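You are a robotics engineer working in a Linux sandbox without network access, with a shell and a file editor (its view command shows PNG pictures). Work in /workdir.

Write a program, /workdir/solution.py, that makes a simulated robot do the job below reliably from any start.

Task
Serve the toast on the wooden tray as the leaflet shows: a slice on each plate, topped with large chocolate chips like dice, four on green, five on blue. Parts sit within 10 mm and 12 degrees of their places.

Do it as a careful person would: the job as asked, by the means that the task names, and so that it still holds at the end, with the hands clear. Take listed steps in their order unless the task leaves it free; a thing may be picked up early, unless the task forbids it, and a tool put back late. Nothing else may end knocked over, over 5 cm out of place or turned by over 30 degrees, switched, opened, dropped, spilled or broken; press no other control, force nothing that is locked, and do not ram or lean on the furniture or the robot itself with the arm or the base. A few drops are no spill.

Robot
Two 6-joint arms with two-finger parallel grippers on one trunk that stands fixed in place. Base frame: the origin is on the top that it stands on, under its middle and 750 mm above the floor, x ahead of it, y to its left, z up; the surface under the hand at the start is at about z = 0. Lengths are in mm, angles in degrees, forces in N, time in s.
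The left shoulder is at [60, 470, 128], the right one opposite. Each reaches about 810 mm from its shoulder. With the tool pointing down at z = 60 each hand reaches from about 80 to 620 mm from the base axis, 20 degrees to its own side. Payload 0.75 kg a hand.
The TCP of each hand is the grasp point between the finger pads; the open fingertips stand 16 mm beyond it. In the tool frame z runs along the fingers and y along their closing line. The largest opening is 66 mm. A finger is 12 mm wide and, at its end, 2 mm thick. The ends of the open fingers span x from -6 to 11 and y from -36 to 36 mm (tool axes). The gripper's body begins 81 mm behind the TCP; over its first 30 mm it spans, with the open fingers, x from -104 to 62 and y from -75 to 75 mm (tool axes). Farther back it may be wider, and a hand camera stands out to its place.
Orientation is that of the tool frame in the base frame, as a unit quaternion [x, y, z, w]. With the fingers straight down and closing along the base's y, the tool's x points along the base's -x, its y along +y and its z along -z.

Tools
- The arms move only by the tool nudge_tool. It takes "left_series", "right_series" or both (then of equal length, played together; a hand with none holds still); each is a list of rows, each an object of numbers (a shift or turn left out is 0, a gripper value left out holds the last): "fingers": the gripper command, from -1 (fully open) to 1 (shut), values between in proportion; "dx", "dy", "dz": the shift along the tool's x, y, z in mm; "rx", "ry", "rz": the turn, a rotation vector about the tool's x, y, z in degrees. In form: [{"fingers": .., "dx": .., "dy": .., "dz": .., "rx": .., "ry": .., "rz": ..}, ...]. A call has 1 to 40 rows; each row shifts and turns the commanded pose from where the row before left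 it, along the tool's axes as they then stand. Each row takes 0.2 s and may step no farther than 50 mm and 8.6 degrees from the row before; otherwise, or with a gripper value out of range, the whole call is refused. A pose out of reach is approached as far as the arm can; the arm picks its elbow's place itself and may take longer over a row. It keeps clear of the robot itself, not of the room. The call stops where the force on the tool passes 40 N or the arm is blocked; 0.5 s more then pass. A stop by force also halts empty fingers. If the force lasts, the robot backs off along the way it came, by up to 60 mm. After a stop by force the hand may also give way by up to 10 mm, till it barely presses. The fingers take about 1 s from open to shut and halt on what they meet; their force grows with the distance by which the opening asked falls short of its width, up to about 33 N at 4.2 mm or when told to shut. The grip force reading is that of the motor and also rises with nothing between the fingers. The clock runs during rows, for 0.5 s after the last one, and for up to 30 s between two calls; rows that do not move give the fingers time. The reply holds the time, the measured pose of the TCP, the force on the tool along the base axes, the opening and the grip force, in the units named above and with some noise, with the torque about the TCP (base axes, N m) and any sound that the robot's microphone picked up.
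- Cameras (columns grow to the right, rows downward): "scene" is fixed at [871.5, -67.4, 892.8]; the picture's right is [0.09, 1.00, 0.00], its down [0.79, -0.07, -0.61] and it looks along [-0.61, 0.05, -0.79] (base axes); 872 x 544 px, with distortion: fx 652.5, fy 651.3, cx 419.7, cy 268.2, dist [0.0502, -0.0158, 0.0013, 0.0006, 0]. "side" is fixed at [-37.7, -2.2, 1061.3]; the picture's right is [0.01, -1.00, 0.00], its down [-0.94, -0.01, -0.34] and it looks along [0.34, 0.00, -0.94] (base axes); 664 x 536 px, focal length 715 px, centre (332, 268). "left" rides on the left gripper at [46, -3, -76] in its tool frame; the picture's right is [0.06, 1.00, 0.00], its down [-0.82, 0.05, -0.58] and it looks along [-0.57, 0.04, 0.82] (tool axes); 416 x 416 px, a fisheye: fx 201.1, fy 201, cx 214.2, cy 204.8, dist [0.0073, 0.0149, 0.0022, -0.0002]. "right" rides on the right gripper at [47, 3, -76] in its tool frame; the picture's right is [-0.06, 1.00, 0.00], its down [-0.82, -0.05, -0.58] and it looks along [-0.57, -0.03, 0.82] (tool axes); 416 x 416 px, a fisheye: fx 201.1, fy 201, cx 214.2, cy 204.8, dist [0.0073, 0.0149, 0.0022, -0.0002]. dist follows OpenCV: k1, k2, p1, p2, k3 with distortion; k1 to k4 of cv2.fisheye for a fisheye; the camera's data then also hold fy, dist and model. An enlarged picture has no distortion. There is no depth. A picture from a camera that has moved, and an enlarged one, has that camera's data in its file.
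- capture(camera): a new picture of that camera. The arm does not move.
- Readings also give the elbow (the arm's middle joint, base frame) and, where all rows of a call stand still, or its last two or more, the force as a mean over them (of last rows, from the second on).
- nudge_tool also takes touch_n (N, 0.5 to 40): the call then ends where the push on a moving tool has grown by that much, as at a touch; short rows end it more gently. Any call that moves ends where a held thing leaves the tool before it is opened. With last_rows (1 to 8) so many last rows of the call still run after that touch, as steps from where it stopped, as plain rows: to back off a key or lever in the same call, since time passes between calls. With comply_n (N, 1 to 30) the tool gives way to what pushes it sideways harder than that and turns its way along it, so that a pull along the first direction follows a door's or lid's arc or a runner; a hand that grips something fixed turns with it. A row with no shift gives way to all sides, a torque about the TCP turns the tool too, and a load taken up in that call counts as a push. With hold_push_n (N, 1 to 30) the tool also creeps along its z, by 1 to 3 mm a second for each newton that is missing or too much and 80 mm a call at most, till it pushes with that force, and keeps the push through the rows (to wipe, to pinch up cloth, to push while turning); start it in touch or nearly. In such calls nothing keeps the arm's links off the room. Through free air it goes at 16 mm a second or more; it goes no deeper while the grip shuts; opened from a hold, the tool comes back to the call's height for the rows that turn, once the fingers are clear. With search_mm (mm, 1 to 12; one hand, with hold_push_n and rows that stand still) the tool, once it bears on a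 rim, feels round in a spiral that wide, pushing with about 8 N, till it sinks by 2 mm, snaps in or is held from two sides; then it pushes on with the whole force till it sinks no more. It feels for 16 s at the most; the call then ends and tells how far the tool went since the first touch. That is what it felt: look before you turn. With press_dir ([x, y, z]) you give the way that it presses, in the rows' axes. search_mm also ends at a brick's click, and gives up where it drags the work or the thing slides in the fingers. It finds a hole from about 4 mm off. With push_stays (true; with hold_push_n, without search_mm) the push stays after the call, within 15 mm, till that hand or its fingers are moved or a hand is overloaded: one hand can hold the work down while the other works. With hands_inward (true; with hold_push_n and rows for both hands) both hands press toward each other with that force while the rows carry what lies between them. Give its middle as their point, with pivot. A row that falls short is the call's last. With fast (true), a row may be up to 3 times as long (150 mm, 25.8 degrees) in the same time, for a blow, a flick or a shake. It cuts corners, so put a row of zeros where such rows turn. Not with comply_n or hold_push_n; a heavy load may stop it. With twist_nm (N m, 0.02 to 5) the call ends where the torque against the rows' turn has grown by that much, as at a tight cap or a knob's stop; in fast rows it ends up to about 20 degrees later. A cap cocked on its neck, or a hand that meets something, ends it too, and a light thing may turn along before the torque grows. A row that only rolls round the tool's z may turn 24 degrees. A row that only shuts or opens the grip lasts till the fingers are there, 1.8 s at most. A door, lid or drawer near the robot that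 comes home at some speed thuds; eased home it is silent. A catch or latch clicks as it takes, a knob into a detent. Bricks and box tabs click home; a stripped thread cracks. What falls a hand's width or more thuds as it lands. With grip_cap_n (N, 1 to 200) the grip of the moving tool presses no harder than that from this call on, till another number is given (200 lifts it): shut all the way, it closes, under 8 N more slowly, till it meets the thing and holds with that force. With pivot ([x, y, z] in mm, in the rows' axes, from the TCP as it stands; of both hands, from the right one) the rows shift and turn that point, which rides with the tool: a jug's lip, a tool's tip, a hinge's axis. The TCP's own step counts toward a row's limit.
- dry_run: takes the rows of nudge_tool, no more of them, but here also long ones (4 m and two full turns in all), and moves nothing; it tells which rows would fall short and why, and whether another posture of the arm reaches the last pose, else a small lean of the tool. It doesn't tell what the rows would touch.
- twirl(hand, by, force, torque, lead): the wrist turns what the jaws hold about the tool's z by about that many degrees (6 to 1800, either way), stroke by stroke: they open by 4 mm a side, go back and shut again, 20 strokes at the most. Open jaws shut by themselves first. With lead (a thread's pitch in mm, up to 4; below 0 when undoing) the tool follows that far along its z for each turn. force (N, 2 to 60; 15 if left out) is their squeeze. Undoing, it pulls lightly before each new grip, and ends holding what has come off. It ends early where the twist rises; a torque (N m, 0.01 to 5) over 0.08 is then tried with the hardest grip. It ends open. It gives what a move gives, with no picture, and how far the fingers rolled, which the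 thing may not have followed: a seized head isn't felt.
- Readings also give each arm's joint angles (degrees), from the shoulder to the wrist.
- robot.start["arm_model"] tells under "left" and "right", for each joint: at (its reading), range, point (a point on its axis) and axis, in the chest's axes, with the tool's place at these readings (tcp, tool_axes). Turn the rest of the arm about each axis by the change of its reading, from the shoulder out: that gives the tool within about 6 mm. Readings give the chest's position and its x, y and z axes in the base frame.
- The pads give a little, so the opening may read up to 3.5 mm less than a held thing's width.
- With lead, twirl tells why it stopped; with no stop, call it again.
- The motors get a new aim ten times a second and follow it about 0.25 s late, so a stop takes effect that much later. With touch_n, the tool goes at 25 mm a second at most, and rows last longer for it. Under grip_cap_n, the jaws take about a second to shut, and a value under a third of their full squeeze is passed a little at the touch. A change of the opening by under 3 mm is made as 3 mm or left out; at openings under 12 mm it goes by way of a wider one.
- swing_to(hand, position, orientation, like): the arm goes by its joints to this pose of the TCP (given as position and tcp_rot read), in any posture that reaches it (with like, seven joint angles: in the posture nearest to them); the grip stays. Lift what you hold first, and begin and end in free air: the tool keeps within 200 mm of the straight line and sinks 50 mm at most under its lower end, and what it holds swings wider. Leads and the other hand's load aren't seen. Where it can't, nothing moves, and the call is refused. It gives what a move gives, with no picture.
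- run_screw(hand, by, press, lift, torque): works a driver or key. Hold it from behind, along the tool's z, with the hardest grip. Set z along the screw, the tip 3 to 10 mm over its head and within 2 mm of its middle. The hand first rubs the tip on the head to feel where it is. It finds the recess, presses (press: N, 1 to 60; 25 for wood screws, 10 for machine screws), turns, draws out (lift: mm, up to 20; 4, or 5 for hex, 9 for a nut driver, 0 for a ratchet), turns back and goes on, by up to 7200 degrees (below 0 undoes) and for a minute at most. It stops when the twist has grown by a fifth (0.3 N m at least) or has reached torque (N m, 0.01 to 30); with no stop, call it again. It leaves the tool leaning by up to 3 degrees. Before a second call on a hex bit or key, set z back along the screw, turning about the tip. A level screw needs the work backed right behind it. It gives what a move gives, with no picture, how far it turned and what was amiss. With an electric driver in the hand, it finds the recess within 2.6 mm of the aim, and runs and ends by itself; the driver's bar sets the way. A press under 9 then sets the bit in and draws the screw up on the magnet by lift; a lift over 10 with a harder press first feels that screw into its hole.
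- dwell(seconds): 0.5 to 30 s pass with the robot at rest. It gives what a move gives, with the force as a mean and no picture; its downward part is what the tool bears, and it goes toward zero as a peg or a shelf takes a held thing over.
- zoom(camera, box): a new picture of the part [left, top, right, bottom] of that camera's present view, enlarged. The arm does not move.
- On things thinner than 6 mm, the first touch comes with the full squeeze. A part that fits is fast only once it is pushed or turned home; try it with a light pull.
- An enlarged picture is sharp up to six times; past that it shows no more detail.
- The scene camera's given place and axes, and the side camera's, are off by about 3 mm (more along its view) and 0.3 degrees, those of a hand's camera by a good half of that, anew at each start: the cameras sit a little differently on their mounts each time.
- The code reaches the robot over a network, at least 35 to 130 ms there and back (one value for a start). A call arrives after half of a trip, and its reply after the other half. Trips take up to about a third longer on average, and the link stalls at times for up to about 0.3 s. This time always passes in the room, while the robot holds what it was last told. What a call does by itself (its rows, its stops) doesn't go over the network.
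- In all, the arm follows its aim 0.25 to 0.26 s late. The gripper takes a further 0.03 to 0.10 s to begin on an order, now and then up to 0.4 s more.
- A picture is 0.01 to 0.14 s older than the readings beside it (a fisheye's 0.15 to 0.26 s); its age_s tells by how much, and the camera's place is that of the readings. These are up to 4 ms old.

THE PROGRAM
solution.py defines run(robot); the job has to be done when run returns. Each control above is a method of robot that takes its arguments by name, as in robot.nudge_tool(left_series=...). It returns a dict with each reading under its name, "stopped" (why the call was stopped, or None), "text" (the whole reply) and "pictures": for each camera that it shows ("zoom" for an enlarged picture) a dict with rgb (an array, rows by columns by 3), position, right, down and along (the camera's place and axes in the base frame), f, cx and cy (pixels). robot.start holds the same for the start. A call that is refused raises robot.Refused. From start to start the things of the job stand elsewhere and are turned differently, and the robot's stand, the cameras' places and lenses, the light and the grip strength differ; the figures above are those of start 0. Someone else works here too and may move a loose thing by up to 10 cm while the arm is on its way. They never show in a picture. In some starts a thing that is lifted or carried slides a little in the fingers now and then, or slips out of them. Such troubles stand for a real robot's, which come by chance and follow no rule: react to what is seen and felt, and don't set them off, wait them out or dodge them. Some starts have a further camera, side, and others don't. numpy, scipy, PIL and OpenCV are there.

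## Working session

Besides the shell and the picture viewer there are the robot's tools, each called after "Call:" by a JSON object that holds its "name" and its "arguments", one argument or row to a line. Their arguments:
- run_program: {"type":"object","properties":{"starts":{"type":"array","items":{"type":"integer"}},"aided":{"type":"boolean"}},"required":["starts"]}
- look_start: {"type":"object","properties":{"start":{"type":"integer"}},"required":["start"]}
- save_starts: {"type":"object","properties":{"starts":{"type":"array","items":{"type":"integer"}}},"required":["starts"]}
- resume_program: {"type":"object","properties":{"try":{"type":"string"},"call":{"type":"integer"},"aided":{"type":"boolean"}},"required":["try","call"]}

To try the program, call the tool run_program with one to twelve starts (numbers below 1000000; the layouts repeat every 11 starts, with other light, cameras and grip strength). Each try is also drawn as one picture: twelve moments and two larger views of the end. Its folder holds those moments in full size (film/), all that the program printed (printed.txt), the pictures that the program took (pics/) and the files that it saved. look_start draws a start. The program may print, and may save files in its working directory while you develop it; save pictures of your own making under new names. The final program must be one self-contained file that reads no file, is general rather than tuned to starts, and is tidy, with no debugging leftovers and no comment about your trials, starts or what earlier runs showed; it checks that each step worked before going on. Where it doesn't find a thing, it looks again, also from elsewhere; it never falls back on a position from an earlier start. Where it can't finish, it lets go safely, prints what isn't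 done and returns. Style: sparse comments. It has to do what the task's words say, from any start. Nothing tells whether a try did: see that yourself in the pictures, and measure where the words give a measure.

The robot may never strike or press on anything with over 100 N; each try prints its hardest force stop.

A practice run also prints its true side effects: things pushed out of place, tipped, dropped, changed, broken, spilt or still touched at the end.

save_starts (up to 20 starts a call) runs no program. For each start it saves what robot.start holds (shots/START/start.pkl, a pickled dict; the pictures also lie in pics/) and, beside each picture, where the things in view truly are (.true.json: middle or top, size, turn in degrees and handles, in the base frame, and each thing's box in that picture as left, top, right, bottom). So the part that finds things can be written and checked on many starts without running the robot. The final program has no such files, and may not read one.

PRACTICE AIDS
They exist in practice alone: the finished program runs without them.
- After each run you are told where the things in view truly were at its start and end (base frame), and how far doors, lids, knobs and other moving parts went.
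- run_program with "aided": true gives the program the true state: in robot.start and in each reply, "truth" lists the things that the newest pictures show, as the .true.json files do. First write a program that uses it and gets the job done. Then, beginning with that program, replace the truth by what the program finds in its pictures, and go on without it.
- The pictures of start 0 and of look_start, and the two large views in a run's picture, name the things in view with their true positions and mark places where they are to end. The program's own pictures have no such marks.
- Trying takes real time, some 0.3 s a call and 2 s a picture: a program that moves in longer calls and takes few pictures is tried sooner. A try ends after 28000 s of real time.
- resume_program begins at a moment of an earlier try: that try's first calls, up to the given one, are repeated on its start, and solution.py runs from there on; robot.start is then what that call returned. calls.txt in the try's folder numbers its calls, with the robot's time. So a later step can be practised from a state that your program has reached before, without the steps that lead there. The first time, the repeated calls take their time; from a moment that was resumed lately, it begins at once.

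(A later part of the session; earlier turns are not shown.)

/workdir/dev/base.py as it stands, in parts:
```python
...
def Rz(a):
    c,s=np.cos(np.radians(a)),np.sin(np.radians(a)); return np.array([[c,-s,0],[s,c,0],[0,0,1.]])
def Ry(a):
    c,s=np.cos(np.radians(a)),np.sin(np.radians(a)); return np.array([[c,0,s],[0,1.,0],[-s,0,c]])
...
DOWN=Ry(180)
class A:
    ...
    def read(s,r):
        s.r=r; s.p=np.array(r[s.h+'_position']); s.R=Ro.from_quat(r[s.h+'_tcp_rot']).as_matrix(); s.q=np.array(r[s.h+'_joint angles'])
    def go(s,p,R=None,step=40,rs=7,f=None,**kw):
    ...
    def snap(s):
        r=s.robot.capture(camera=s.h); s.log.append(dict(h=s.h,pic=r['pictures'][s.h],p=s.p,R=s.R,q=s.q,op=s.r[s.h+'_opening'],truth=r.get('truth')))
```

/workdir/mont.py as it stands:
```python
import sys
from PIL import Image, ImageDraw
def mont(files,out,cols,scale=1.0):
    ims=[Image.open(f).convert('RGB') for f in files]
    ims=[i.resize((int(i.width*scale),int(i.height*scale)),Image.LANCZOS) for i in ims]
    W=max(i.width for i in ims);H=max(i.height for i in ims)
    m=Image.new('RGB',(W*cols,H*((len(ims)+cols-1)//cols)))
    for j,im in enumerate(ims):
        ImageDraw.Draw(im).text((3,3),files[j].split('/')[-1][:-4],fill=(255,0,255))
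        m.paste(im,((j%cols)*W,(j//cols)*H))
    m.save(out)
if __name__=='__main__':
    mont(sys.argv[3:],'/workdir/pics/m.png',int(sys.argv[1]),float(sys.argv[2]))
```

View /workdir/pics/m.png

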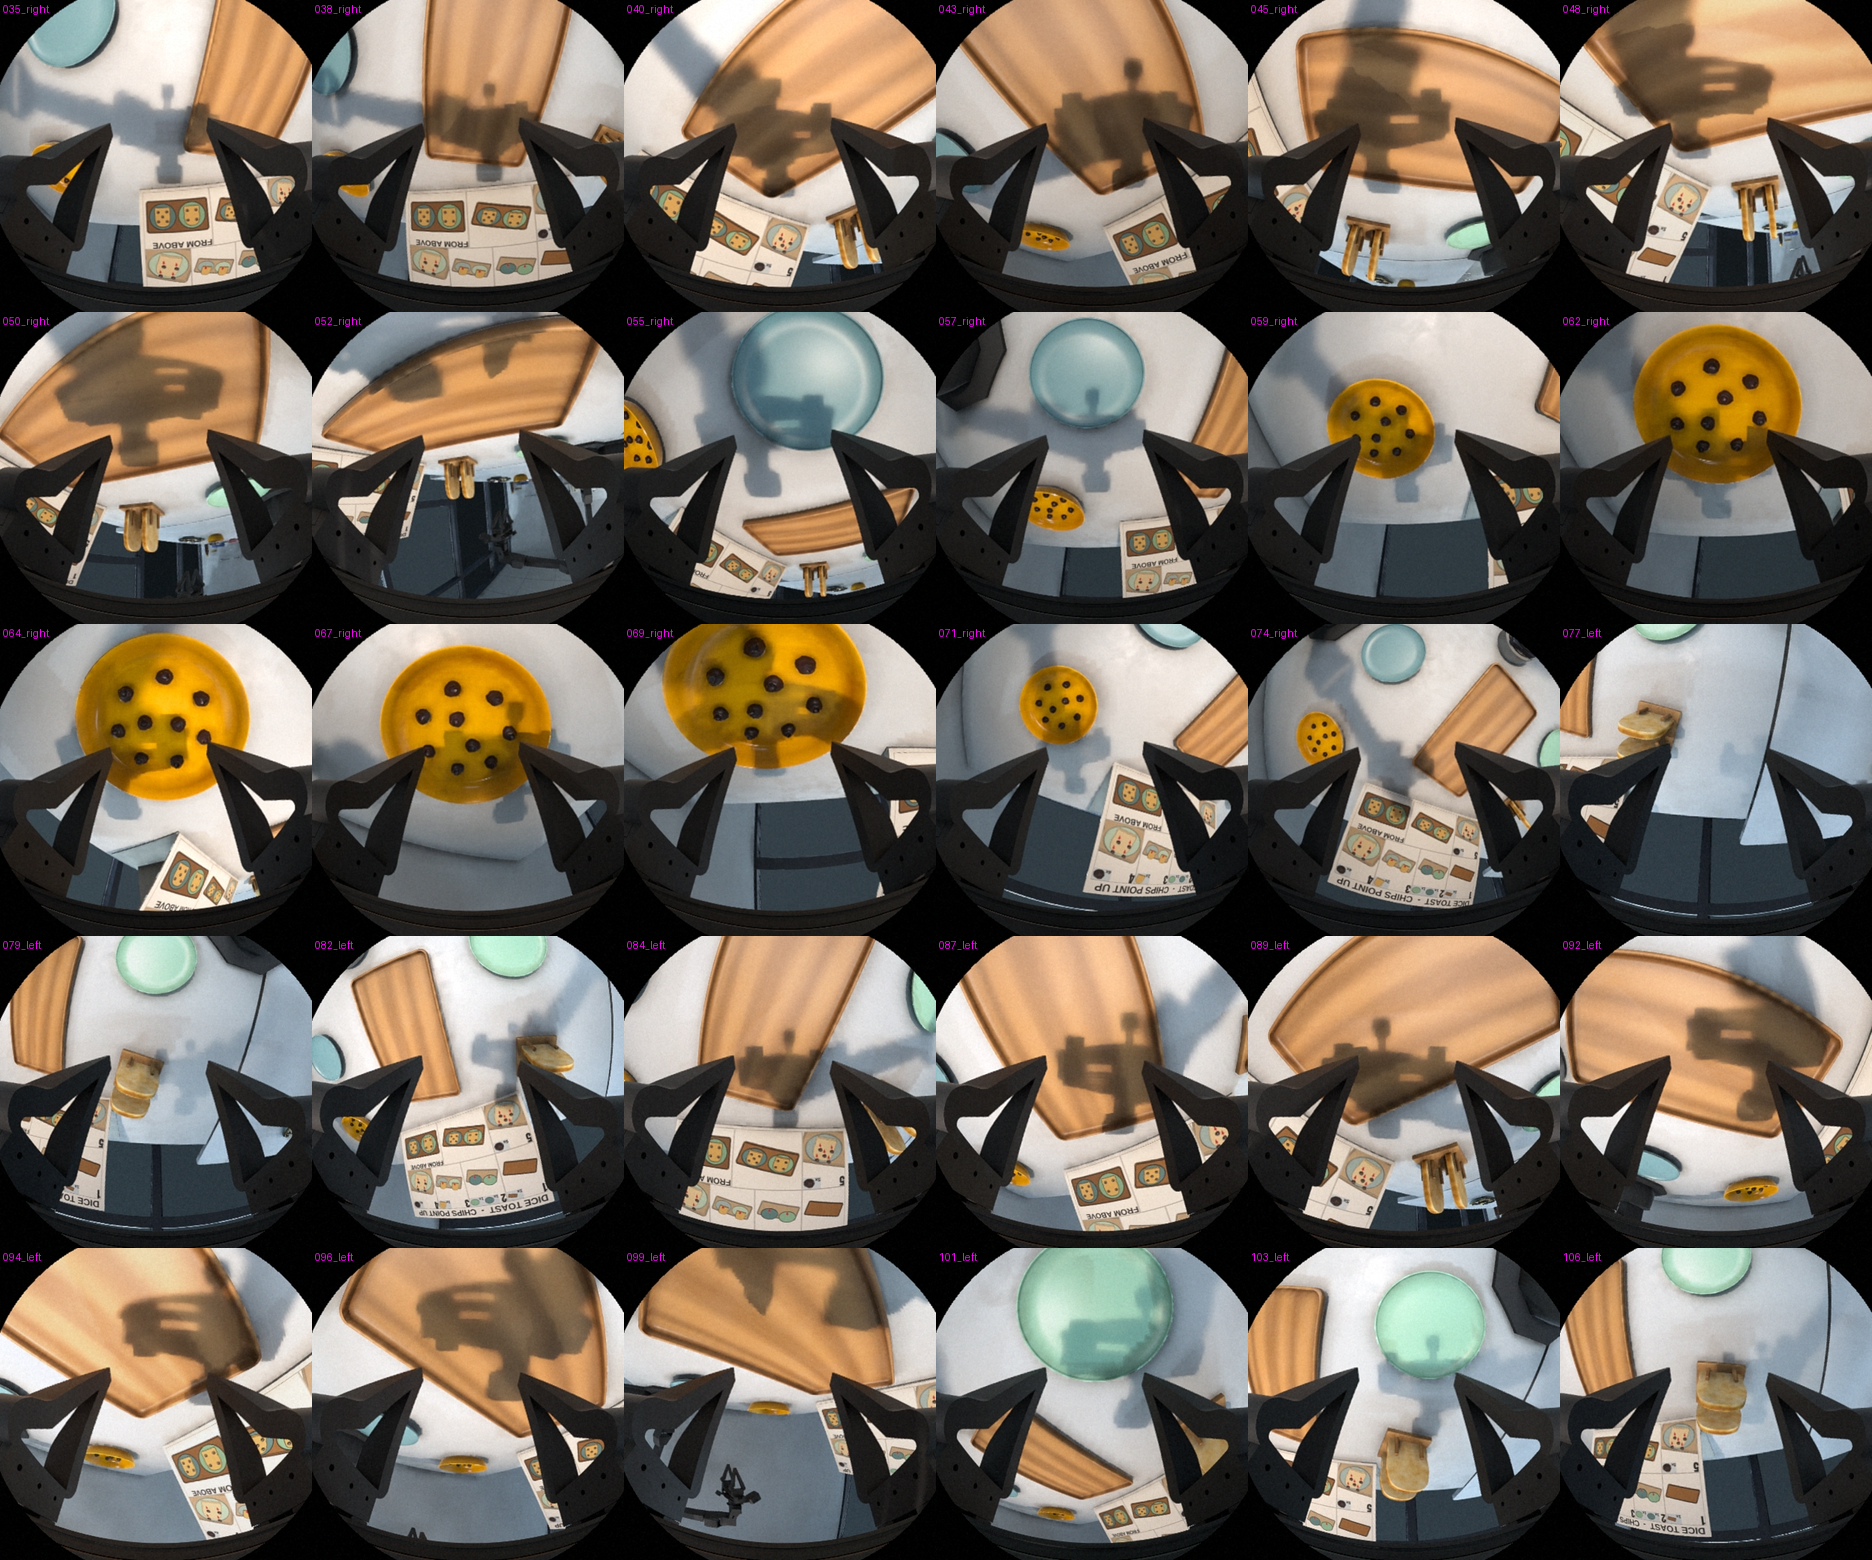

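```bash
cd /workdir
cat > dev/col.py <<'E'
import pickle,json,numpy as np,cv2
out=[]
for i in [0,2,3,5,9,12,15,17]:
    d=pickle.load(open(f'shots/{i}/start.pkl','rb'))
    im=d['pictures']['scene']['rgb'].astype(np.float32)
    L=np.log(cv2.GaussianBlur(im,(0,0),0.8)+8)
    g=L[...,1]-(L[...,0]+L[...,2])/2; w=(L[...,0]-L[...,2])/2
    f=lambda x,a,b: cv2.applyColorMap(np.clip((x-a)/(b-a)*255,0,255).astype(np.uint8),cv2.COLORMAP_TURBO)
    out.append(cv2.resize(np.hstack([im[...,::-1].astype(np.uint8),f(g,-.1,.4),f(w,-.4,.8)]),None,fx=.4,fy=.4,interpolation=cv2.INTER_AREA))
cv2.imwrite('pics/m.png',np.hstack([np.vstack(out[:4]),np.vstack(out[4:])]))
E
python3 dev/col.py
```

```text
(no output)
```

View /workdir/pics/m.png

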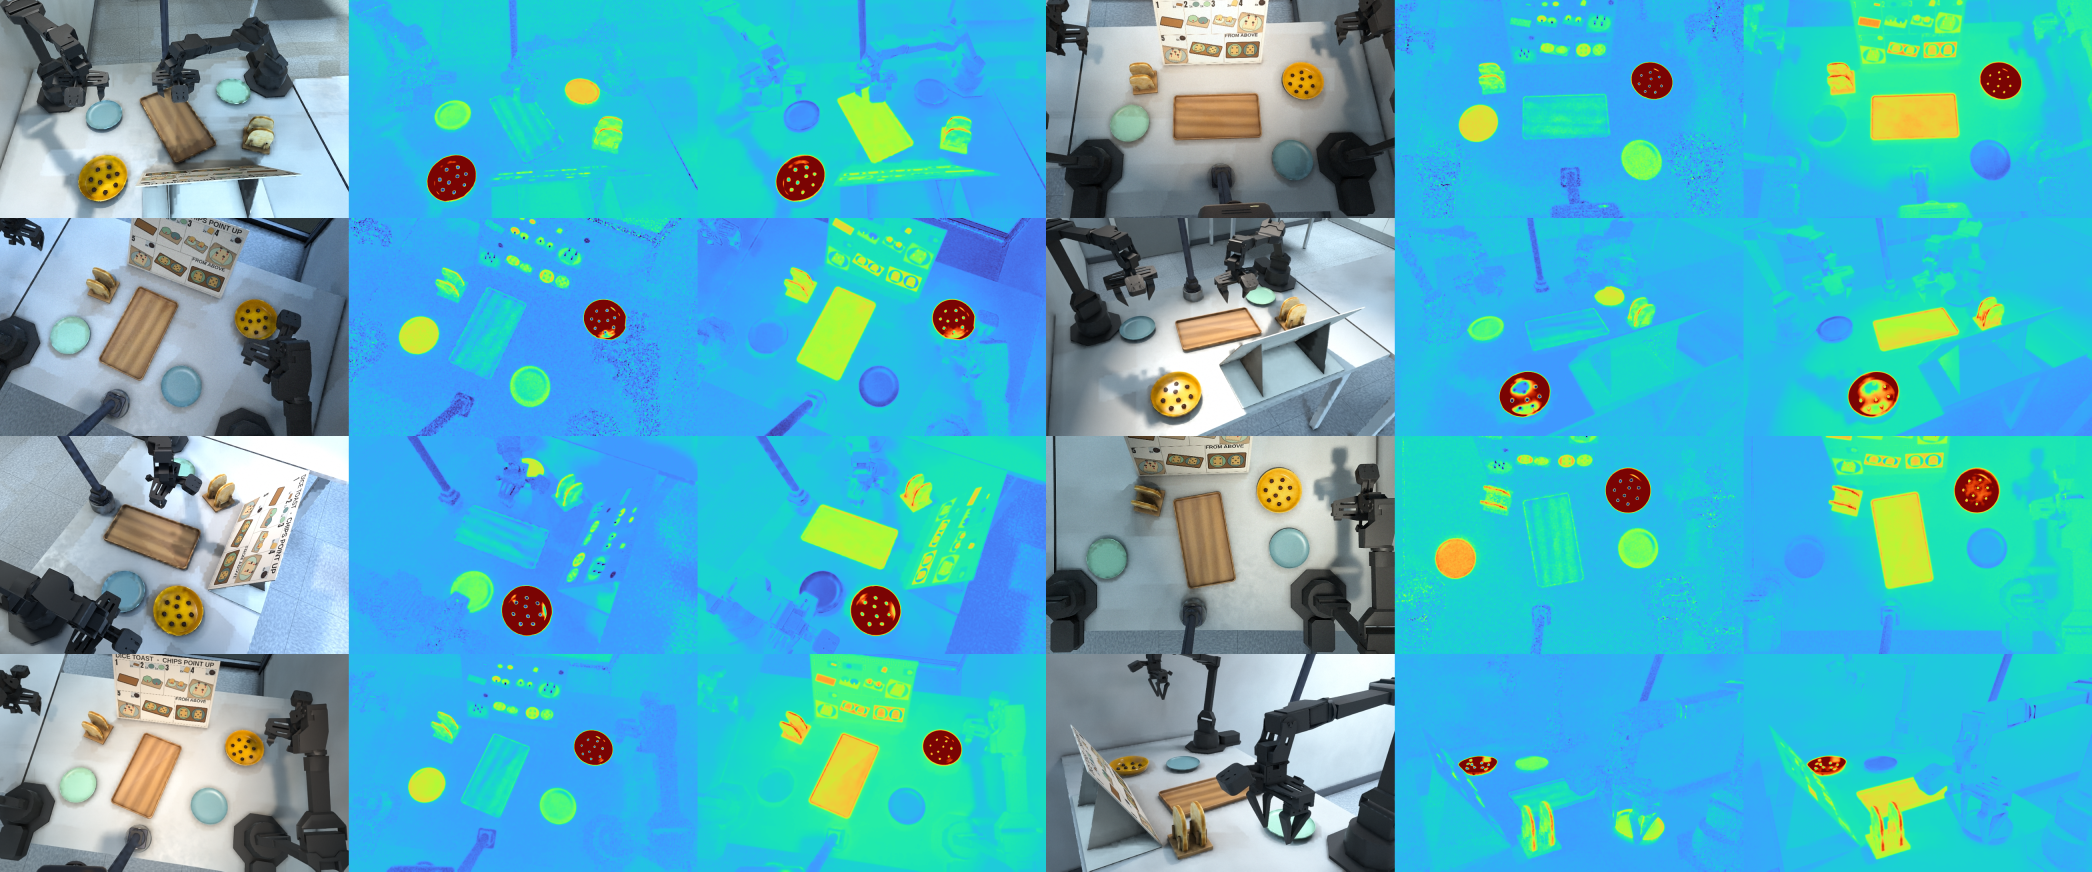

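```bash
cd /workdir; cat > dev/vis.py <<'E'
import numpy as np, cv2
from scipy.spatial.transform import Rotation as Ro
np.set_printoptions(precision=1, suppress=True, linewidth=200)
def Rz(a):
    c,s=np.cos(np.radians(a)),np.sin(np.radians(a)); return np.array([[c,-s,0],[s,c,0],[0,0,1.]])
def Ry(a):
    c,s=np.cos(np.radians(a)),np.sin(np.radians(a)); return np.array([[c,0,s],[0,1.,0],[-s,0,c]])
def Rx(a):
    c,s=np.cos(np.radians(a)),np.sin(np.radians(a)); return np.array([[1.,0,0],[0,c,-s],[0,s,c]])
def rv(R): return Ro.from_matrix(R).as_rotvec(degrees=True)
def vr(v): return cv2.Rodrigues(np.radians(np.asarray(v,float)))[0]
def ring(r,z,n=72):
    a=np.linspace(0,2*np.pi,n,endpoint=False); return np.c_[r*np.cos(a),r*np.sin(a),np.full(n,z)]
def rrect(a,b,r,z):
    p=ring(r,z,32)@Rz(180/32).T; return p+np.sign(p)*[a-r,b-r,0]
def tray(zt=15.5,ins=3,r=15,e=0): return np.vstack([rrect(172.5+e,92.5+e,r,zt),rrect(172.5-ins,92.5-ins,r-ins,0)])
SH=dict(tray=tray(),plate=np.vstack([ring(75,17.5),ring(50,0)]),dish=np.vstack([ring(82,30),ring(68,3)]))
class View:
    def __init__(s,pic):
        s.pic=pic; s.rgb=pic['rgb'].astype(np.float32); s.C=np.array(pic['position']); s.R=np.c_[pic['right'],pic['down'],pic['along']]
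        u,_,v=np.linalg.svd(s.R); s.R=u@v
        L=np.log(cv2.GaussianBlur(s.rgb,(0,0),0.7)+8)
        g=L[...,1]-(L[...,0]+L[...,2])/2; w=(L[...,0]-L[...,2])/2
        s.lum=L.mean(2)
        m=(s.lum>4.4)&(abs(g)<.1)&(abs(w)<.2)
        if m.sum()>500: g=g-np.median(g[m]); w=w-np.median(w[m])
        s.g,s.w=g,w
        s.F=dict(plate=np.clip(g-.6*np.maximum(w,0),-.1,.2)/.12,tray=np.clip(w,-.1,.45)/.3,dish=np.clip(w,0,1)/.6)
        s.ok=cv2.erode((s.rgb.max(2)>55).astype(np.float32),np.ones((3,3)))
    def pix(s,d):
        p=s.pic; m=p.get('model'); k=p.get('dist')
        if m=='fisheye':
            r=np.hypot(d[:,0],d[:,1])+1e-9; t=np.arctan2(r,d[:,2]); t2=t*t
            x=d[:,:2]*(t*(1+t2*(k[0]+t2*(k[1]+t2*(k[2]+t2*k[3]))))/r)[:,None]
        else:
            x=d[:,:2]/np.maximum(d[:,2:],1e-3)
            if m:
                a,b=x.T; r=np.minimum(a*a+b*b,2); q=1+r*(k[0]+r*(k[1]+r*k[4]))
                x=np.c_[a*q+2*k[2]*a*b+k[3]*(r+2*a*a),b*q+k[2]*(r+2*b*b)+2*k[3]*a*b]
        return x*[p['f'],p.get('fy',p['f'])]+[p['cx'],p['cy']]
def outline(P,step=4):
    """P in the camera's frame -> samples"""
    u=P/np.linalg.norm(P,axis=1)[:,None]; ax=u.mean(0)
    for i in range(60):
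        ax/=np.linalg.norm(ax); d=u@ax; j=d.argmin()
        if d[j]>.15: break
        ax=ax+.1*u[j]
    e1=np.cross(ax,[0,1,0] if abs(ax[1])<.9 else [1,0,0]); e1/=np.linalg.norm(e1); e2=np.cross(ax,e1)
    G=(np.c_[u@e1,u@e2]/np.maximum(u@ax,.02)[:,None]).astype(np.float32)
    h=cv2.convexHull(G*1000,returnPoints=False)[:,0]
    V=P[np.r_[h,h[0]]]; T=np.diff(V,axis=0); l=np.linalg.norm(T,axis=1); c=np.r_[0,np.cumsum(l)]
    t=np.arange(step/2,c[-1],step); i=np.searchsorted(c,t)-1
    return V[i]+T[i]*((t-c[i])/l[i])[:,None],T[i]/l[i][:,None]
def edges(v,P,feat,reach):
    X,T=outline(P)
    u=v.pix(X); t=v.pix(X+.1*T)-u; t/=np.linalg.norm(t,axis=1)[:,None]+1e-12; n=np.c_[t[:,1],-t[:,0]]
    k=3 if reach>4 else 2
    s=np.arange(-reach-k-1,reach+k+1.1,.5)
    U=(u[:,None]+s[None,:,None]*n[:,None]).astype(np.float32)
    get=lambda im: cv2.remap(im,U[...,0],U[...,1],cv2.INTER_LINEAR)
    f=get(v.F[feat]); ok=get(v.ok)
    K=2*k; ker=np.r_[np.ones(K),0,-np.ones(K)]/K
    if reach<=4: ker=-np.arange(-K,K+1)*np.exp(-(np.arange(-K,K+1)/2.)**2/2); ker/=ker[ker>0].sum()
    st=cv2.filter2D(f,-1,ker[None].astype(np.float32),borderType=cv2.BORDER_REPLICATE)
    okk=cv2.erode(ok,np.ones((1,2*K+1)))>.99
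    sc=np.where(okk&(abs(s)<=reach),np.minimum(st,1.5)*(1-.3*abs(s)/reach),0)
    j=sc.argmax(1); r=np.arange(len(j)); good=sc[r,j]>.35
    j=np.clip(j,3,len(s)-4)
    j=j+np.argmax(np.stack([st[r,j+d] for d in (-2,-1,0,1,2)],1),1)-2
    a,b,c=st[r,j-1],st[r,j],st[r,j+1]
    off=s[j]+.5*np.clip((a-c)/(2*np.minimum(a-2*b+c,-1e-6)),-1,1)
    return X[good],n[good],(u+off[:,None]*n)[good],u
def fitcam(v,tcp,objs,x=None,reaches=(25,18,12,8,4,3,3),sig=(8,8,8,4,4,4)):
    x=np.zeros(6) if x is None else x.copy()
    def cam(x):
        D=vr(x[3:]); return tcp+x[:3]+D@(v.C-tcp),D@v.R
    for reach in reaches:
        C,R=cam(x); E=[]
        for P,feat in objs:
            X,n,t,u=edges(v,(P-C)@R,feat,reach); E.append((X@R.T+C,n,t))
        X,n,t=[np.vstack(e) for e in zip(*E)]
        def res(x):
            C,R=cam(x); return ((v.pix((X-C)@R)-t)*n).sum(1)
        for it in range(4):
            r=res(x); J=np.stack([(res(x+e*.01)-r)/.01 for e in np.eye(6)],1)
            c=max(reach/4,.6); w=1/(1+(r/c)**2)**2/c**2/4
            H=J.T@(J*w[:,None])+np.diag(1/np.array(sig)**2.)
            x=x-np.linalg.solve(H,J.T@(w*r)+x/np.array(sig)**2)
    r=res(x)
    return x,np.linalg.inv(H),r,t,cam(x)
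def objects(truth,SH=SH):
    o=[]
    for t in truth:
        for k in SH:
            if k in t['name']:
                P=SH[k]*([83/82,81/82,1] if k=='dish' else 1)
                o.append((P@Rz(t['yaw']).T+[*t['centre'][:2],0],k))
    return o
E
cat > dev/an1.py <<'E'
import sys,pickle; sys.path.insert(0,'dev')
from vis import *
D=pickle.load(open(sys.argv[1],'rb')); O=objects(D['start']['truth']); out=[];ims=[]
for i,e in enumerate(D['log']):
    v=View(e['pic']); x,S,r,t,(C,R)=fitcam(v,e['p'],O)
    print(i,e['h'][0],e['p'].round(0),e['q'][[0,1,3,4,5,6]].round(0),'d',x[:3],'rot',x[3:],'tool',e['R'].T@x[3:],'sd',np.sqrt(np.diag(S)),len(r),'%.2f'%np.median(abs(r)))
    out.append((e['h'],e['p'],e['R'],e['q'],x,S))
    im=cv2.resize(e['pic']['rgb'][...,::-1],None,fx=1,fy=1)
    for P,f in O:
        for u in v.pix(outline((P-C)@R)[0]): 
            if abs(u).max()<1000: cv2.circle(im,(int(round(u[0])),int(round(u[1]))),0,(255,0,255))
    ims.append(im)
pickle.dump(out,open(sys.argv[1].replace('log','fit'),'wb'))
cv2.imwrite('pics/m.png',np.vstack([np.hstack(ims[k:k+4]) for k in (0,8,20)]))
E
python3 dev/an1.py runs/004_start5/log.pkl
```

```text
0 r [ 301. -150.  146.] [53. 10. 93. -0. 78. 53.] d [2.3 5.6 2. ] rot [-0.5 -3.7 -3.8] tool [ 0.5 -3.6  3.9] sd [0.8 0.5 0.5 0.1 0.2 0.1] 177 0.13
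1 r [297. -23. 150.] [62. 32. 59. -0. 90. 62.] d [-0.6  3.6  2.3] rot [ 0.1 -4.  -4.5] tool [-0.1 -3.9  4.5] sd [0.9 0.5 0.4 0.2 0.2 0.1] 220 0.15
2 r [299. -22.  92.] [62. 33. 67. -1. 80. 22.] d [-2.1  8.4  3.4] rot [-0.1 -3.7 -4.2] tool [ 2.4 -2.7  4.2] sd [1.3 1.4 0.7 0.6 0.3 0.2] 123 0.14
3 r [300. -21.  86.] [ 62.  34.  67.  -1.  80. 102.] d [0.3 4.8 1.9] rot [ 0.  -3.8 -3.8] tool [-2.4 -2.9  3.9] sd [0.9 0.4 0.2 0.1 0.2 0.1] 230 0.18
4 r [301. -22.  84.] [ 62.  34.  67.  -1.  80. -28.] d [-3.9  9.3  4. ] rot [-0.7 -3.2 -4.3] tool [3.1 0.7 4.3] sd [0.8 0.5 0.4 0.2 0.3 0.1] 222 0.18
5 r [360.  -1.  75.] [57. 31. 76.  1. 54. -3.] d [-7.4  9.   5.3] rot [-0.2 -2.  -4.1] tool [ 3.1 -0.8  3.3] sd [3.9 1.8 2.6 0.3 0.5 0.6] 102 0.33
6 r [200.   0.  74.] [76. 20. 95. -8. 48. 20.] d [-5.4  9.6  5.2] rot [ 2.5 -1.5 -2.8] tool [ 1.  -2.8  2.7] sd [1.  0.3 0.7 0.2 0.3 0.1] 198 0.10
7 r [204. -51.  81.] [ 77.   5. 126. -63.  14.  75.] d [-13.3   7.    5.5] rot [ 2.7  2.6 -0.7] tool [-2.1 -1.   3.1] sd [1.5 1.1 0.9 0.2 0.3 0.3] 194 0.17
8 r [ 202. -250.   89.] [ 58. -11. 130.  -1.  61.  -2.] d [1.8 6.9 1.9] rot [ 0.6 -3.1 -3. ] tool [ 2.4 -2.   3. ] sd [0.5 0.4 0.3 0.1 0.2 0.1] 288 0.15
9 r [ 200. -252.  144.] [ 58. -16. 123.  -0.  74.  58.] d [3.9 7.1 0.6] rot [-1.1 -3.2 -2.7] tool [ 1.1 -3.2  2.8] sd [0.6 0.6 0.3 0.2 0.2 0.1] 267 0.21
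10 r [ 398. -335.  149.] [ 22.   3. 102.  -0.  76.  22.] d [3.4 5.8 2.8] rot [-3.7 -1.4 -3.3] tool [ 3.6 -1.4  3.3] sd [1.4 0.9 0.6 0.3 0.6 0.1] 146 0.08
11 r [ 441. -383.   86.] [ 13.  11. 103.   0.  65.  13.] d [6.6 3.6 3.4] rot [-3.1  0.6  0.5] tool [ 3.1  0.6 -0.5] sd [1.5 1.7 0.4 1.  0.8 2.6] 109 0.10
12 r [ 441. -382.   81.] [ 13.  12. 103.   0.  65. -47.] d [ 2.7 -1.2  1.5] rot [-0.2 -0.8  5.7] tool [ 0.8 -0.3 -5.7] sd [1.3 1.2 0.3 0.8 0.8 1.9] 118 0.24
13 r [ 440. -380.   81.] [ 13.  12. 104.   0.  65.  74.] d [ 2.9  4.6 -0.4] rot [-5.3 -1.8  0.4] tool [ 1.1 -5.4 -0.4] sd [0.9 0.8 0.5 0.5 0.5 2.6] 107 0.10
14 r [ 442. -380.   76.] [ 17.   1. 123. -13.  33.  27.] d [4.3 9.4 4.9] rot [-0.6 -0.  -0.2] tool [ 0.6 -0.  -0. ] sd [1.5 0.8 0.4 0.5 0.6 2.9] 91 0.18
15 r [ 401. -302.  248.] [26.  4. 81. -1. 95. -3.] d [7.4 9.7 0.5] rot [-3.7 -1.8 -4.4] tool [4.1 0.3 4.4] sd [2.2 1.5 0.6 0.3 0.5 0.1] 244 0.16
16 r [ 297. -153.  297.] [ 52.  17.  54.   4. 118.  23.] d [0.6 2.3 2.5] rot [-1.  -4.1 -5.6] tool [ 1.9 -3.   6.1] sd [1.4 0.9 0.4 0.1 0.2 0.1] 485 0.23
17 l [391. 400. 248.] [12. -4. 91. -0. 93. 12.] d [-5.6  0.3  3. ] rot [ 1.5 -0.8  2.4] tool [-1.5 -0.8 -2.4] sd [3.6 2.7 5.7 0.8 0.7 0.3] 118 0.16
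18 l [304. 299. 246.] [ 35. -11.  99.  -0.  93.  35.] d [-1.5  8.6 -4.4] rot [-0.4 -0.8  1.9] tool [ 0.4 -0.7 -1.9] sd [1.6 1.3 1.4 0.3 0.3 0.1] 242 0.18
19 l [298. 151. 246.] [54.  8. 76. -1. 96. 24.] d [-2.4 -0.2  4.2] rot [ 0.8 -1.   2. ] tool [-1.2 -0.5 -2. ] sd [1.  0.6 0.8 0.1 0.2 0.1] 388 0.19
20 l [304.  23. 147.] [62. 32. 58. -1. 90. 61.] d [-2.2 -0.7  0.7] rot [ 1.4 -1.4  1.4] tool [-1.4 -1.3 -1.4] sd [1.4 1.1 0.3 0.3 0.3 0.2] 172 0.16
21 l [303.  22.  92.] [62. 34. 67. -1. 80. 22.] d [1.9 0.  0.6] rot [ 0.4 -0.8  1.9] tool [-0.9 -0.3 -1.9] sd [1.8 0.4 0.6 0.2 0.3 0.2] 172 0.18
22 l [303.  22.  86.] [ 62.  34.  67.  -1.  79. 102.] d [-0.6  3.  -0.3] rot [ 0.4 -0.4  1. ] tool [-0.1 -0.5 -1. ] sd [1.  0.6 0.3 0.2 0.3 0.2] 145 0.14
23 l [303.  22.  86.] [ 62.  34.  67.  -1.  80. -28.] d [ 0.9 -0.6  0.3] rot [ 0.2 -0.3  1.8] tool [-0.3  0.2 -1.8] sd [0.9 0.3 0.3 0.1 0.2 0.1] 327 0.26
24 l [361.   2.  74.] [57. 32. 75.  1. 55. -4.] d [ 0.8 -0.6 -0.7] rot [0.1 0.5 1.4] tool [-0.   0.3 -1.4] sd [1.3 0.3 0.5 0.2 0.3 0.2] 214 0.31
25 l [203.   0.  74.] [76. 20. 95. -8. 48. 20.] d [ 3.  -1.3 -0.4] rot [-0.  -0.4  1.6] tool [-0.8 -0.2 -1.4] sd [0.7 0.4 0.3 0.1 0.2 0.1] 321 0.22
26 l [205.  51.  79.] [ 76.   5. 126. -64.  14.  75.] d [ 2.6 -0.3 -1.2] rot [-0.   0.5  2.2] tool [-1.2  0.3 -1.9] sd [0.6 0.3 0.3 0.1 0.1 0.1] 324 0.21
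27 l [203. 250.  87.] [ 58. -11. 130.  -1.  61.  -2.] d [ 2.3 -1.1 -2.4] rot [-0.5 -0.6  1.9] tool [-0.3 -0.6 -1.9] sd [0.4 0.3 0.2 0.1 0.2 0.1] 444 0.41
28 l [201. 252. 143.] [ 58. -16. 123.  -1.  73.  58.] d [-1.1  0.5 -2.5] rot [ 1.1 -1.5  1.3] tool [-1.1 -1.4 -1.3] sd [1.1 0.9 0.4 0.3 0.4 0.1] 198 0.16
29 l [328. 281. 220.] [36. -6. 98. -1. 88. 20.] d [-7.6  7.1 -2.3] rot [-0.3 -1.4  3.2] tool [-0.1 -1.4 -3.3] sd [2.6 1.2 3.  0.3 0.8 0.5] 185 0.21
30 l [412. 272. 169.] [ 30.   9.  89.  -0.  82. -76.] d [ 3.5  2.1 -3.6] rot [-0.4  0.7  1.6] tool [ 0.5 -0.6 -1.6] sd [1.4 0.8 0.8 0.1 0.2 0.1] 496 0.38
31 l [413. 271. 169.] [ 30.  10.  89.  -0.  82. 103.] d [-7.2  0.1  4.5] rot [ 0.2 -1.3  0.4] tool [ 1.1 -0.6 -0.4] sd [1.6 7.  3.5 0.8 0.7 1.8] 90 0.15
```

View /workdir/pics/m.png

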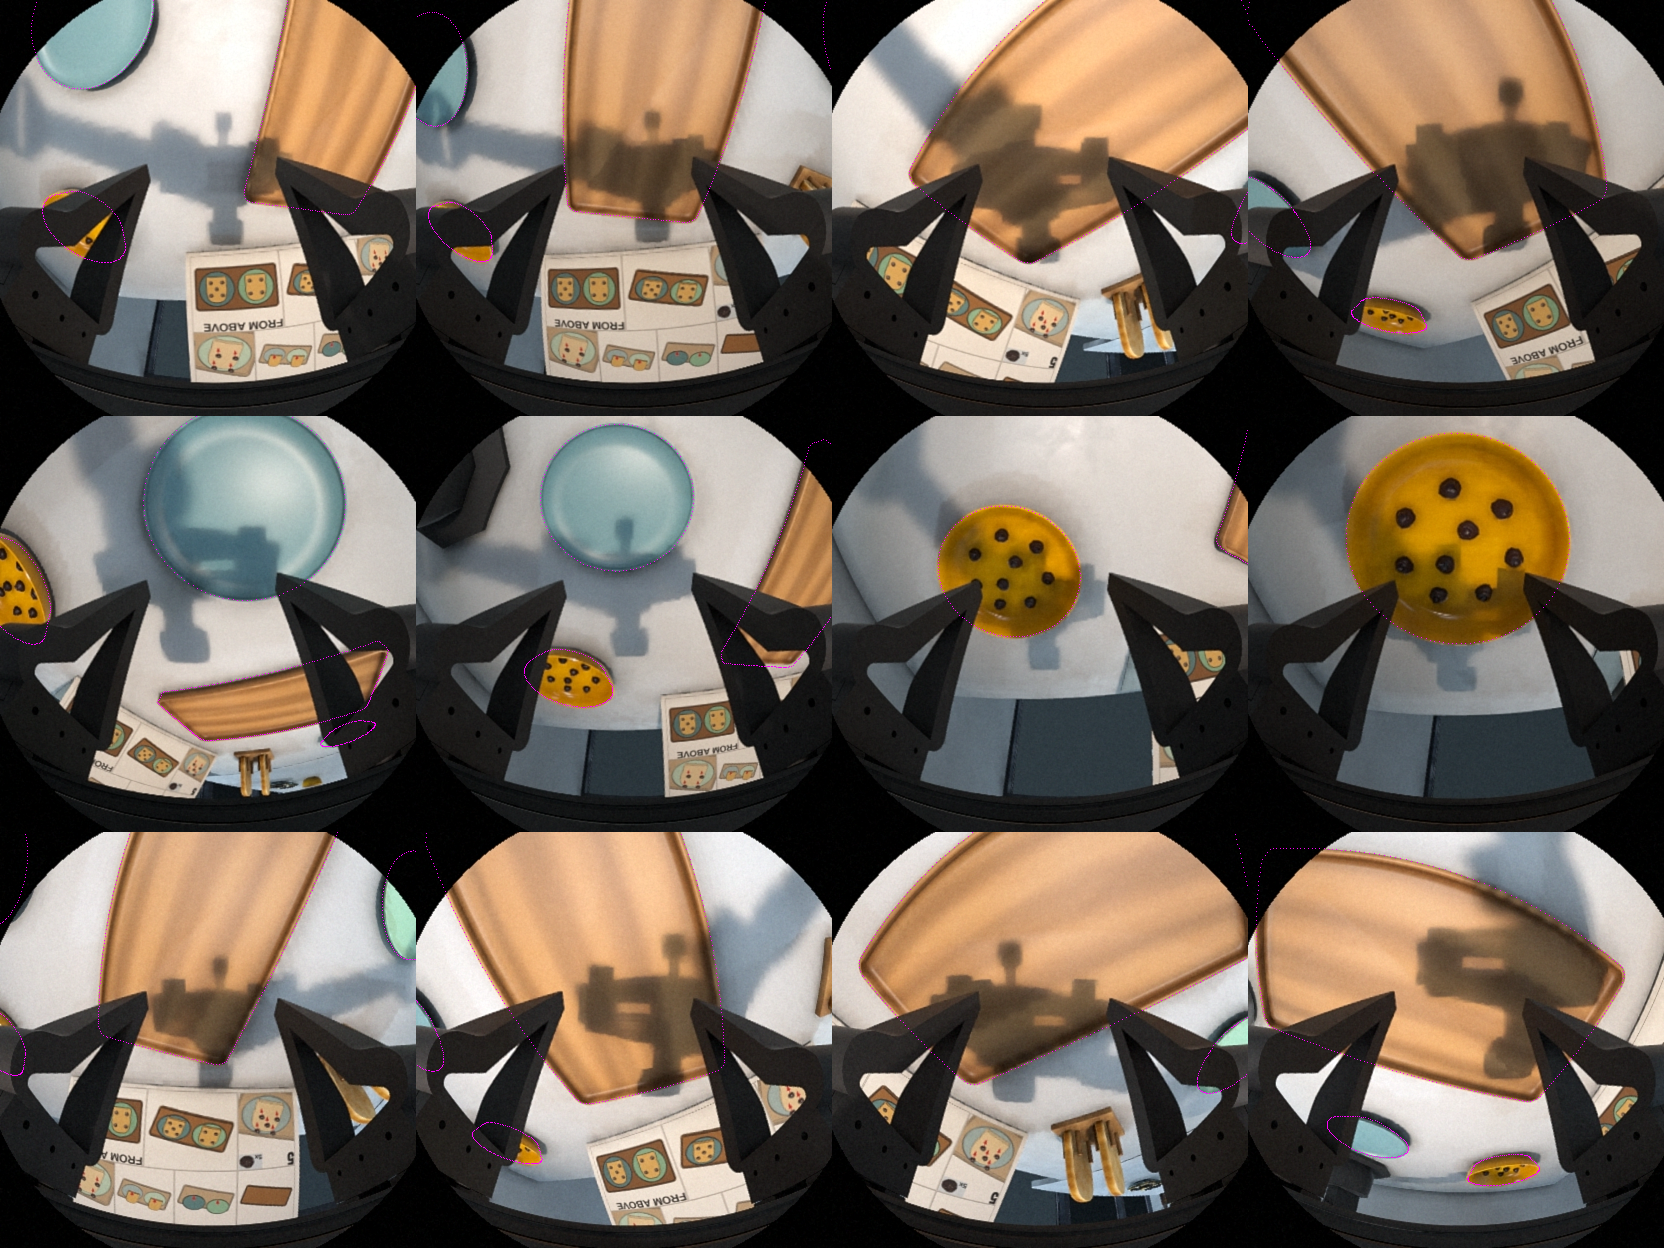

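```bash
cd /workdir; cat > dev/kin.py <<'E'
UP,FORE,HAND=305.9,300.,199.7
BEND=11.31
LIM=np.array([[-175,175],[-104,70],[2,178],[-175,175],[-105,126],[-175,175]],float)
SHO={'left':np.array([60,470,128.]),'right':np.array([60,-470,128.])}
def canon(h,q):
    q=np.array(q)[[0,1,3,4,5,6]]
    return q*([-1,1,1,-1,1,-1] if h=='left' else 1)
def frames(h,q):
    R0=Rz(q[0]); S=SHO[h]; E=S+R0@Ry(q[1]+BEND)[:,2]*UP; R2=R0@Ry(q[1]+q[2]); W=E+R2[:,2]*FORE
    R3=R2@Rz(q[3]); R4=R3@Ry(q[4]); R=R4@Rz(q[5]); p=W+R[:,2]*HAND
    return p,R,np.array([S,S,E,W,W,W]),np.array([[0,0,1],R0[:,1],R0[:,1],R2[:,2],R3[:,1],R[:,2]])
def fk(h,q): return frames(h,q)[:2]
def ik(h,p,R,near):
    d=p-R[:,2]*HAND-SHO[h]; a=np.degrees(np.arctan2(d[1],d[0])); r=np.hypot(*d[:2]); D=np.linalg.norm(d)
    c=(D*D-UP*UP-FORE*FORE)/(2*UP*FORE)
    if abs(c)>1: return None
    e=np.arccos(c); s=np.degrees(np.arctan2(r,d[2])-np.arctan2(FORE*np.sin(e),UP+FORE*c))-BEND; e=np.degrees(e)+BEND
    M=(Rz(a)@Ry(s+e)).T@R
    w=np.degrees([np.arctan2(M[1,2],M[0,2]),np.arccos(np.clip(M[2,2],-1,1)),np.arctan2(M[2,1],-M[2,0])])
    o=[np.r_[a,s,e,w],np.r_[a,s,e,w[0]+180,-w[1],w[2]+180]]
    o=[near+(q-near+180)%360-180 for q in o]
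    return min(o,key=lambda q:abs(q-near).sum())
E
cat dev/base.py dev/kin.py > solution.py; cat >> solution.py <<'E'
def run(robot):
    rng=np.random.default_rng(1); log=[]; fr=[]
    for h,sg in (('left',1),('right',-1)):
        a=A(robot,h)
        a.go([a.cp[0],a.cp[1],260]); a.go([330,sg*420,260],DOWN)
        if h=='left': A0=a
        else: A1=a
    for a,sg in ((A0,1),(A1,-1)):
        h=a.h; qc=ik(h,a.cp,a.cR,canon(h,a.q)); home=qc.copy()
        def goq(q,n=None):
            nonlocal qc
            rows=[]
            n=n or int(max(1,np.ceil(abs(q-qc).sum()/8),np.ceil(abs(q-qc)[:3].sum()/4.5)))
            for i in range(1,n+1):
                p,R=fk(h,qc+(q-qc)*i/n); d=a.cR.T@(p-a.cp); w=rv(a.cR.T@R); a.cp,a.cR=p,R
                rows.append(dict(zip(['dx','dy','dz','rx','ry','rz'],map(float,np.r_[d,w]))))
            for k in range(0,n,40): r=robot.nudge_tool(**{h+'_series':rows[k:k+40]})
            a.read(r); fr.append(dict(h=h,q0=qc,q=q,qm=canon(h,a.q),p=a.p,R=a.R,F=r[h+'_wrist_force'],stop=r['stopped'],t=r['time_s'])); qc=q
            if r['stopped']: print(r['stopped'])
        k=0
        while k<26:
            P=np.array([rng.uniform(170,330),sg*rng.uniform(-60,300),0]); P[2]=rng.uniform(190,260) if P[1]*sg>60 or k==0 else rng.uniform(110,220)
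            az=np.degrees(np.arctan2(*(P-SHO[h])[1::-1]))
            R=Rz(az+rng.uniform(-60,60))@Ry(-rng.uniform(-15,45))@DOWN@Rz(rng.uniform(-110,110))
            q=ik(h,P,R,np.array([0,0,90,0,90,0.]))
            if q is None or (q<LIM[:,0]+8).any() or (q>LIM[:,1]-8).any() or q[4]<20 or abs(q[3])>80: continue
            cam=R@[-.57,0,.82]
            if cam[2]>-.75: continue
            ok=True
            for t in np.linspace(0,1,15):
                p,Rr=fk(h,qc+(q-qc)*t)
                if p[2]<(180 if p[1]*sg>80 else 100) or (p[0]>345 and abs(p[1])<380) or p[0]<150: ok=False
            if not ok and k: continue
            goq(q); k+=1
            if k%3==0:
                for j in range(3): goq(qc+rng.normal(0,1,6)*.8,1)
            a.snap()
        goq(np.r_[qc[0],qc[1]-15,qc[2:]]); goq(home)
    pickle.dump(dict(log=A0.log+A1.log,start=robot.start,fr=fr),open('log.pkl','wb'))
E
sed -i 's/^        print(s.h,.cmd.*$//' solution.py
```

```text
(no output)
```

Call:
{"name": "run_program", "arguments": {
  "starts": [5,6,15],
  "aided": true
}}

```text
start 5: the simulator could not run this start; take another

start 6: the simulator could not run this start; take another

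start 15: the simulator could not run this start; take another
```

```bash
cd /workdir; ls runs; ls runs/* | tail -20; python3 -c "import ast;ast.parse(open('solution.py').read());print('ok')"; wc -l solution.py
```

```text
002_start5
003_start4
004_start5
005_start15
005_start5
005_start6
fit.pkl
log.pkl
pics
printed.txt
solution.py

runs/005_start15:
pics
printed.txt
solution.py

runs/005_start5:
pics
printed.txt
solution.py

runs/005_start6:
pics
printed.txt
solution.py
ok
93 solution.py
```

Call:
{"name": "run_program", "arguments": {
  "starts": [5],
  "aided": true
}}

```text
start 5: the simulator could not run this start; take another
```

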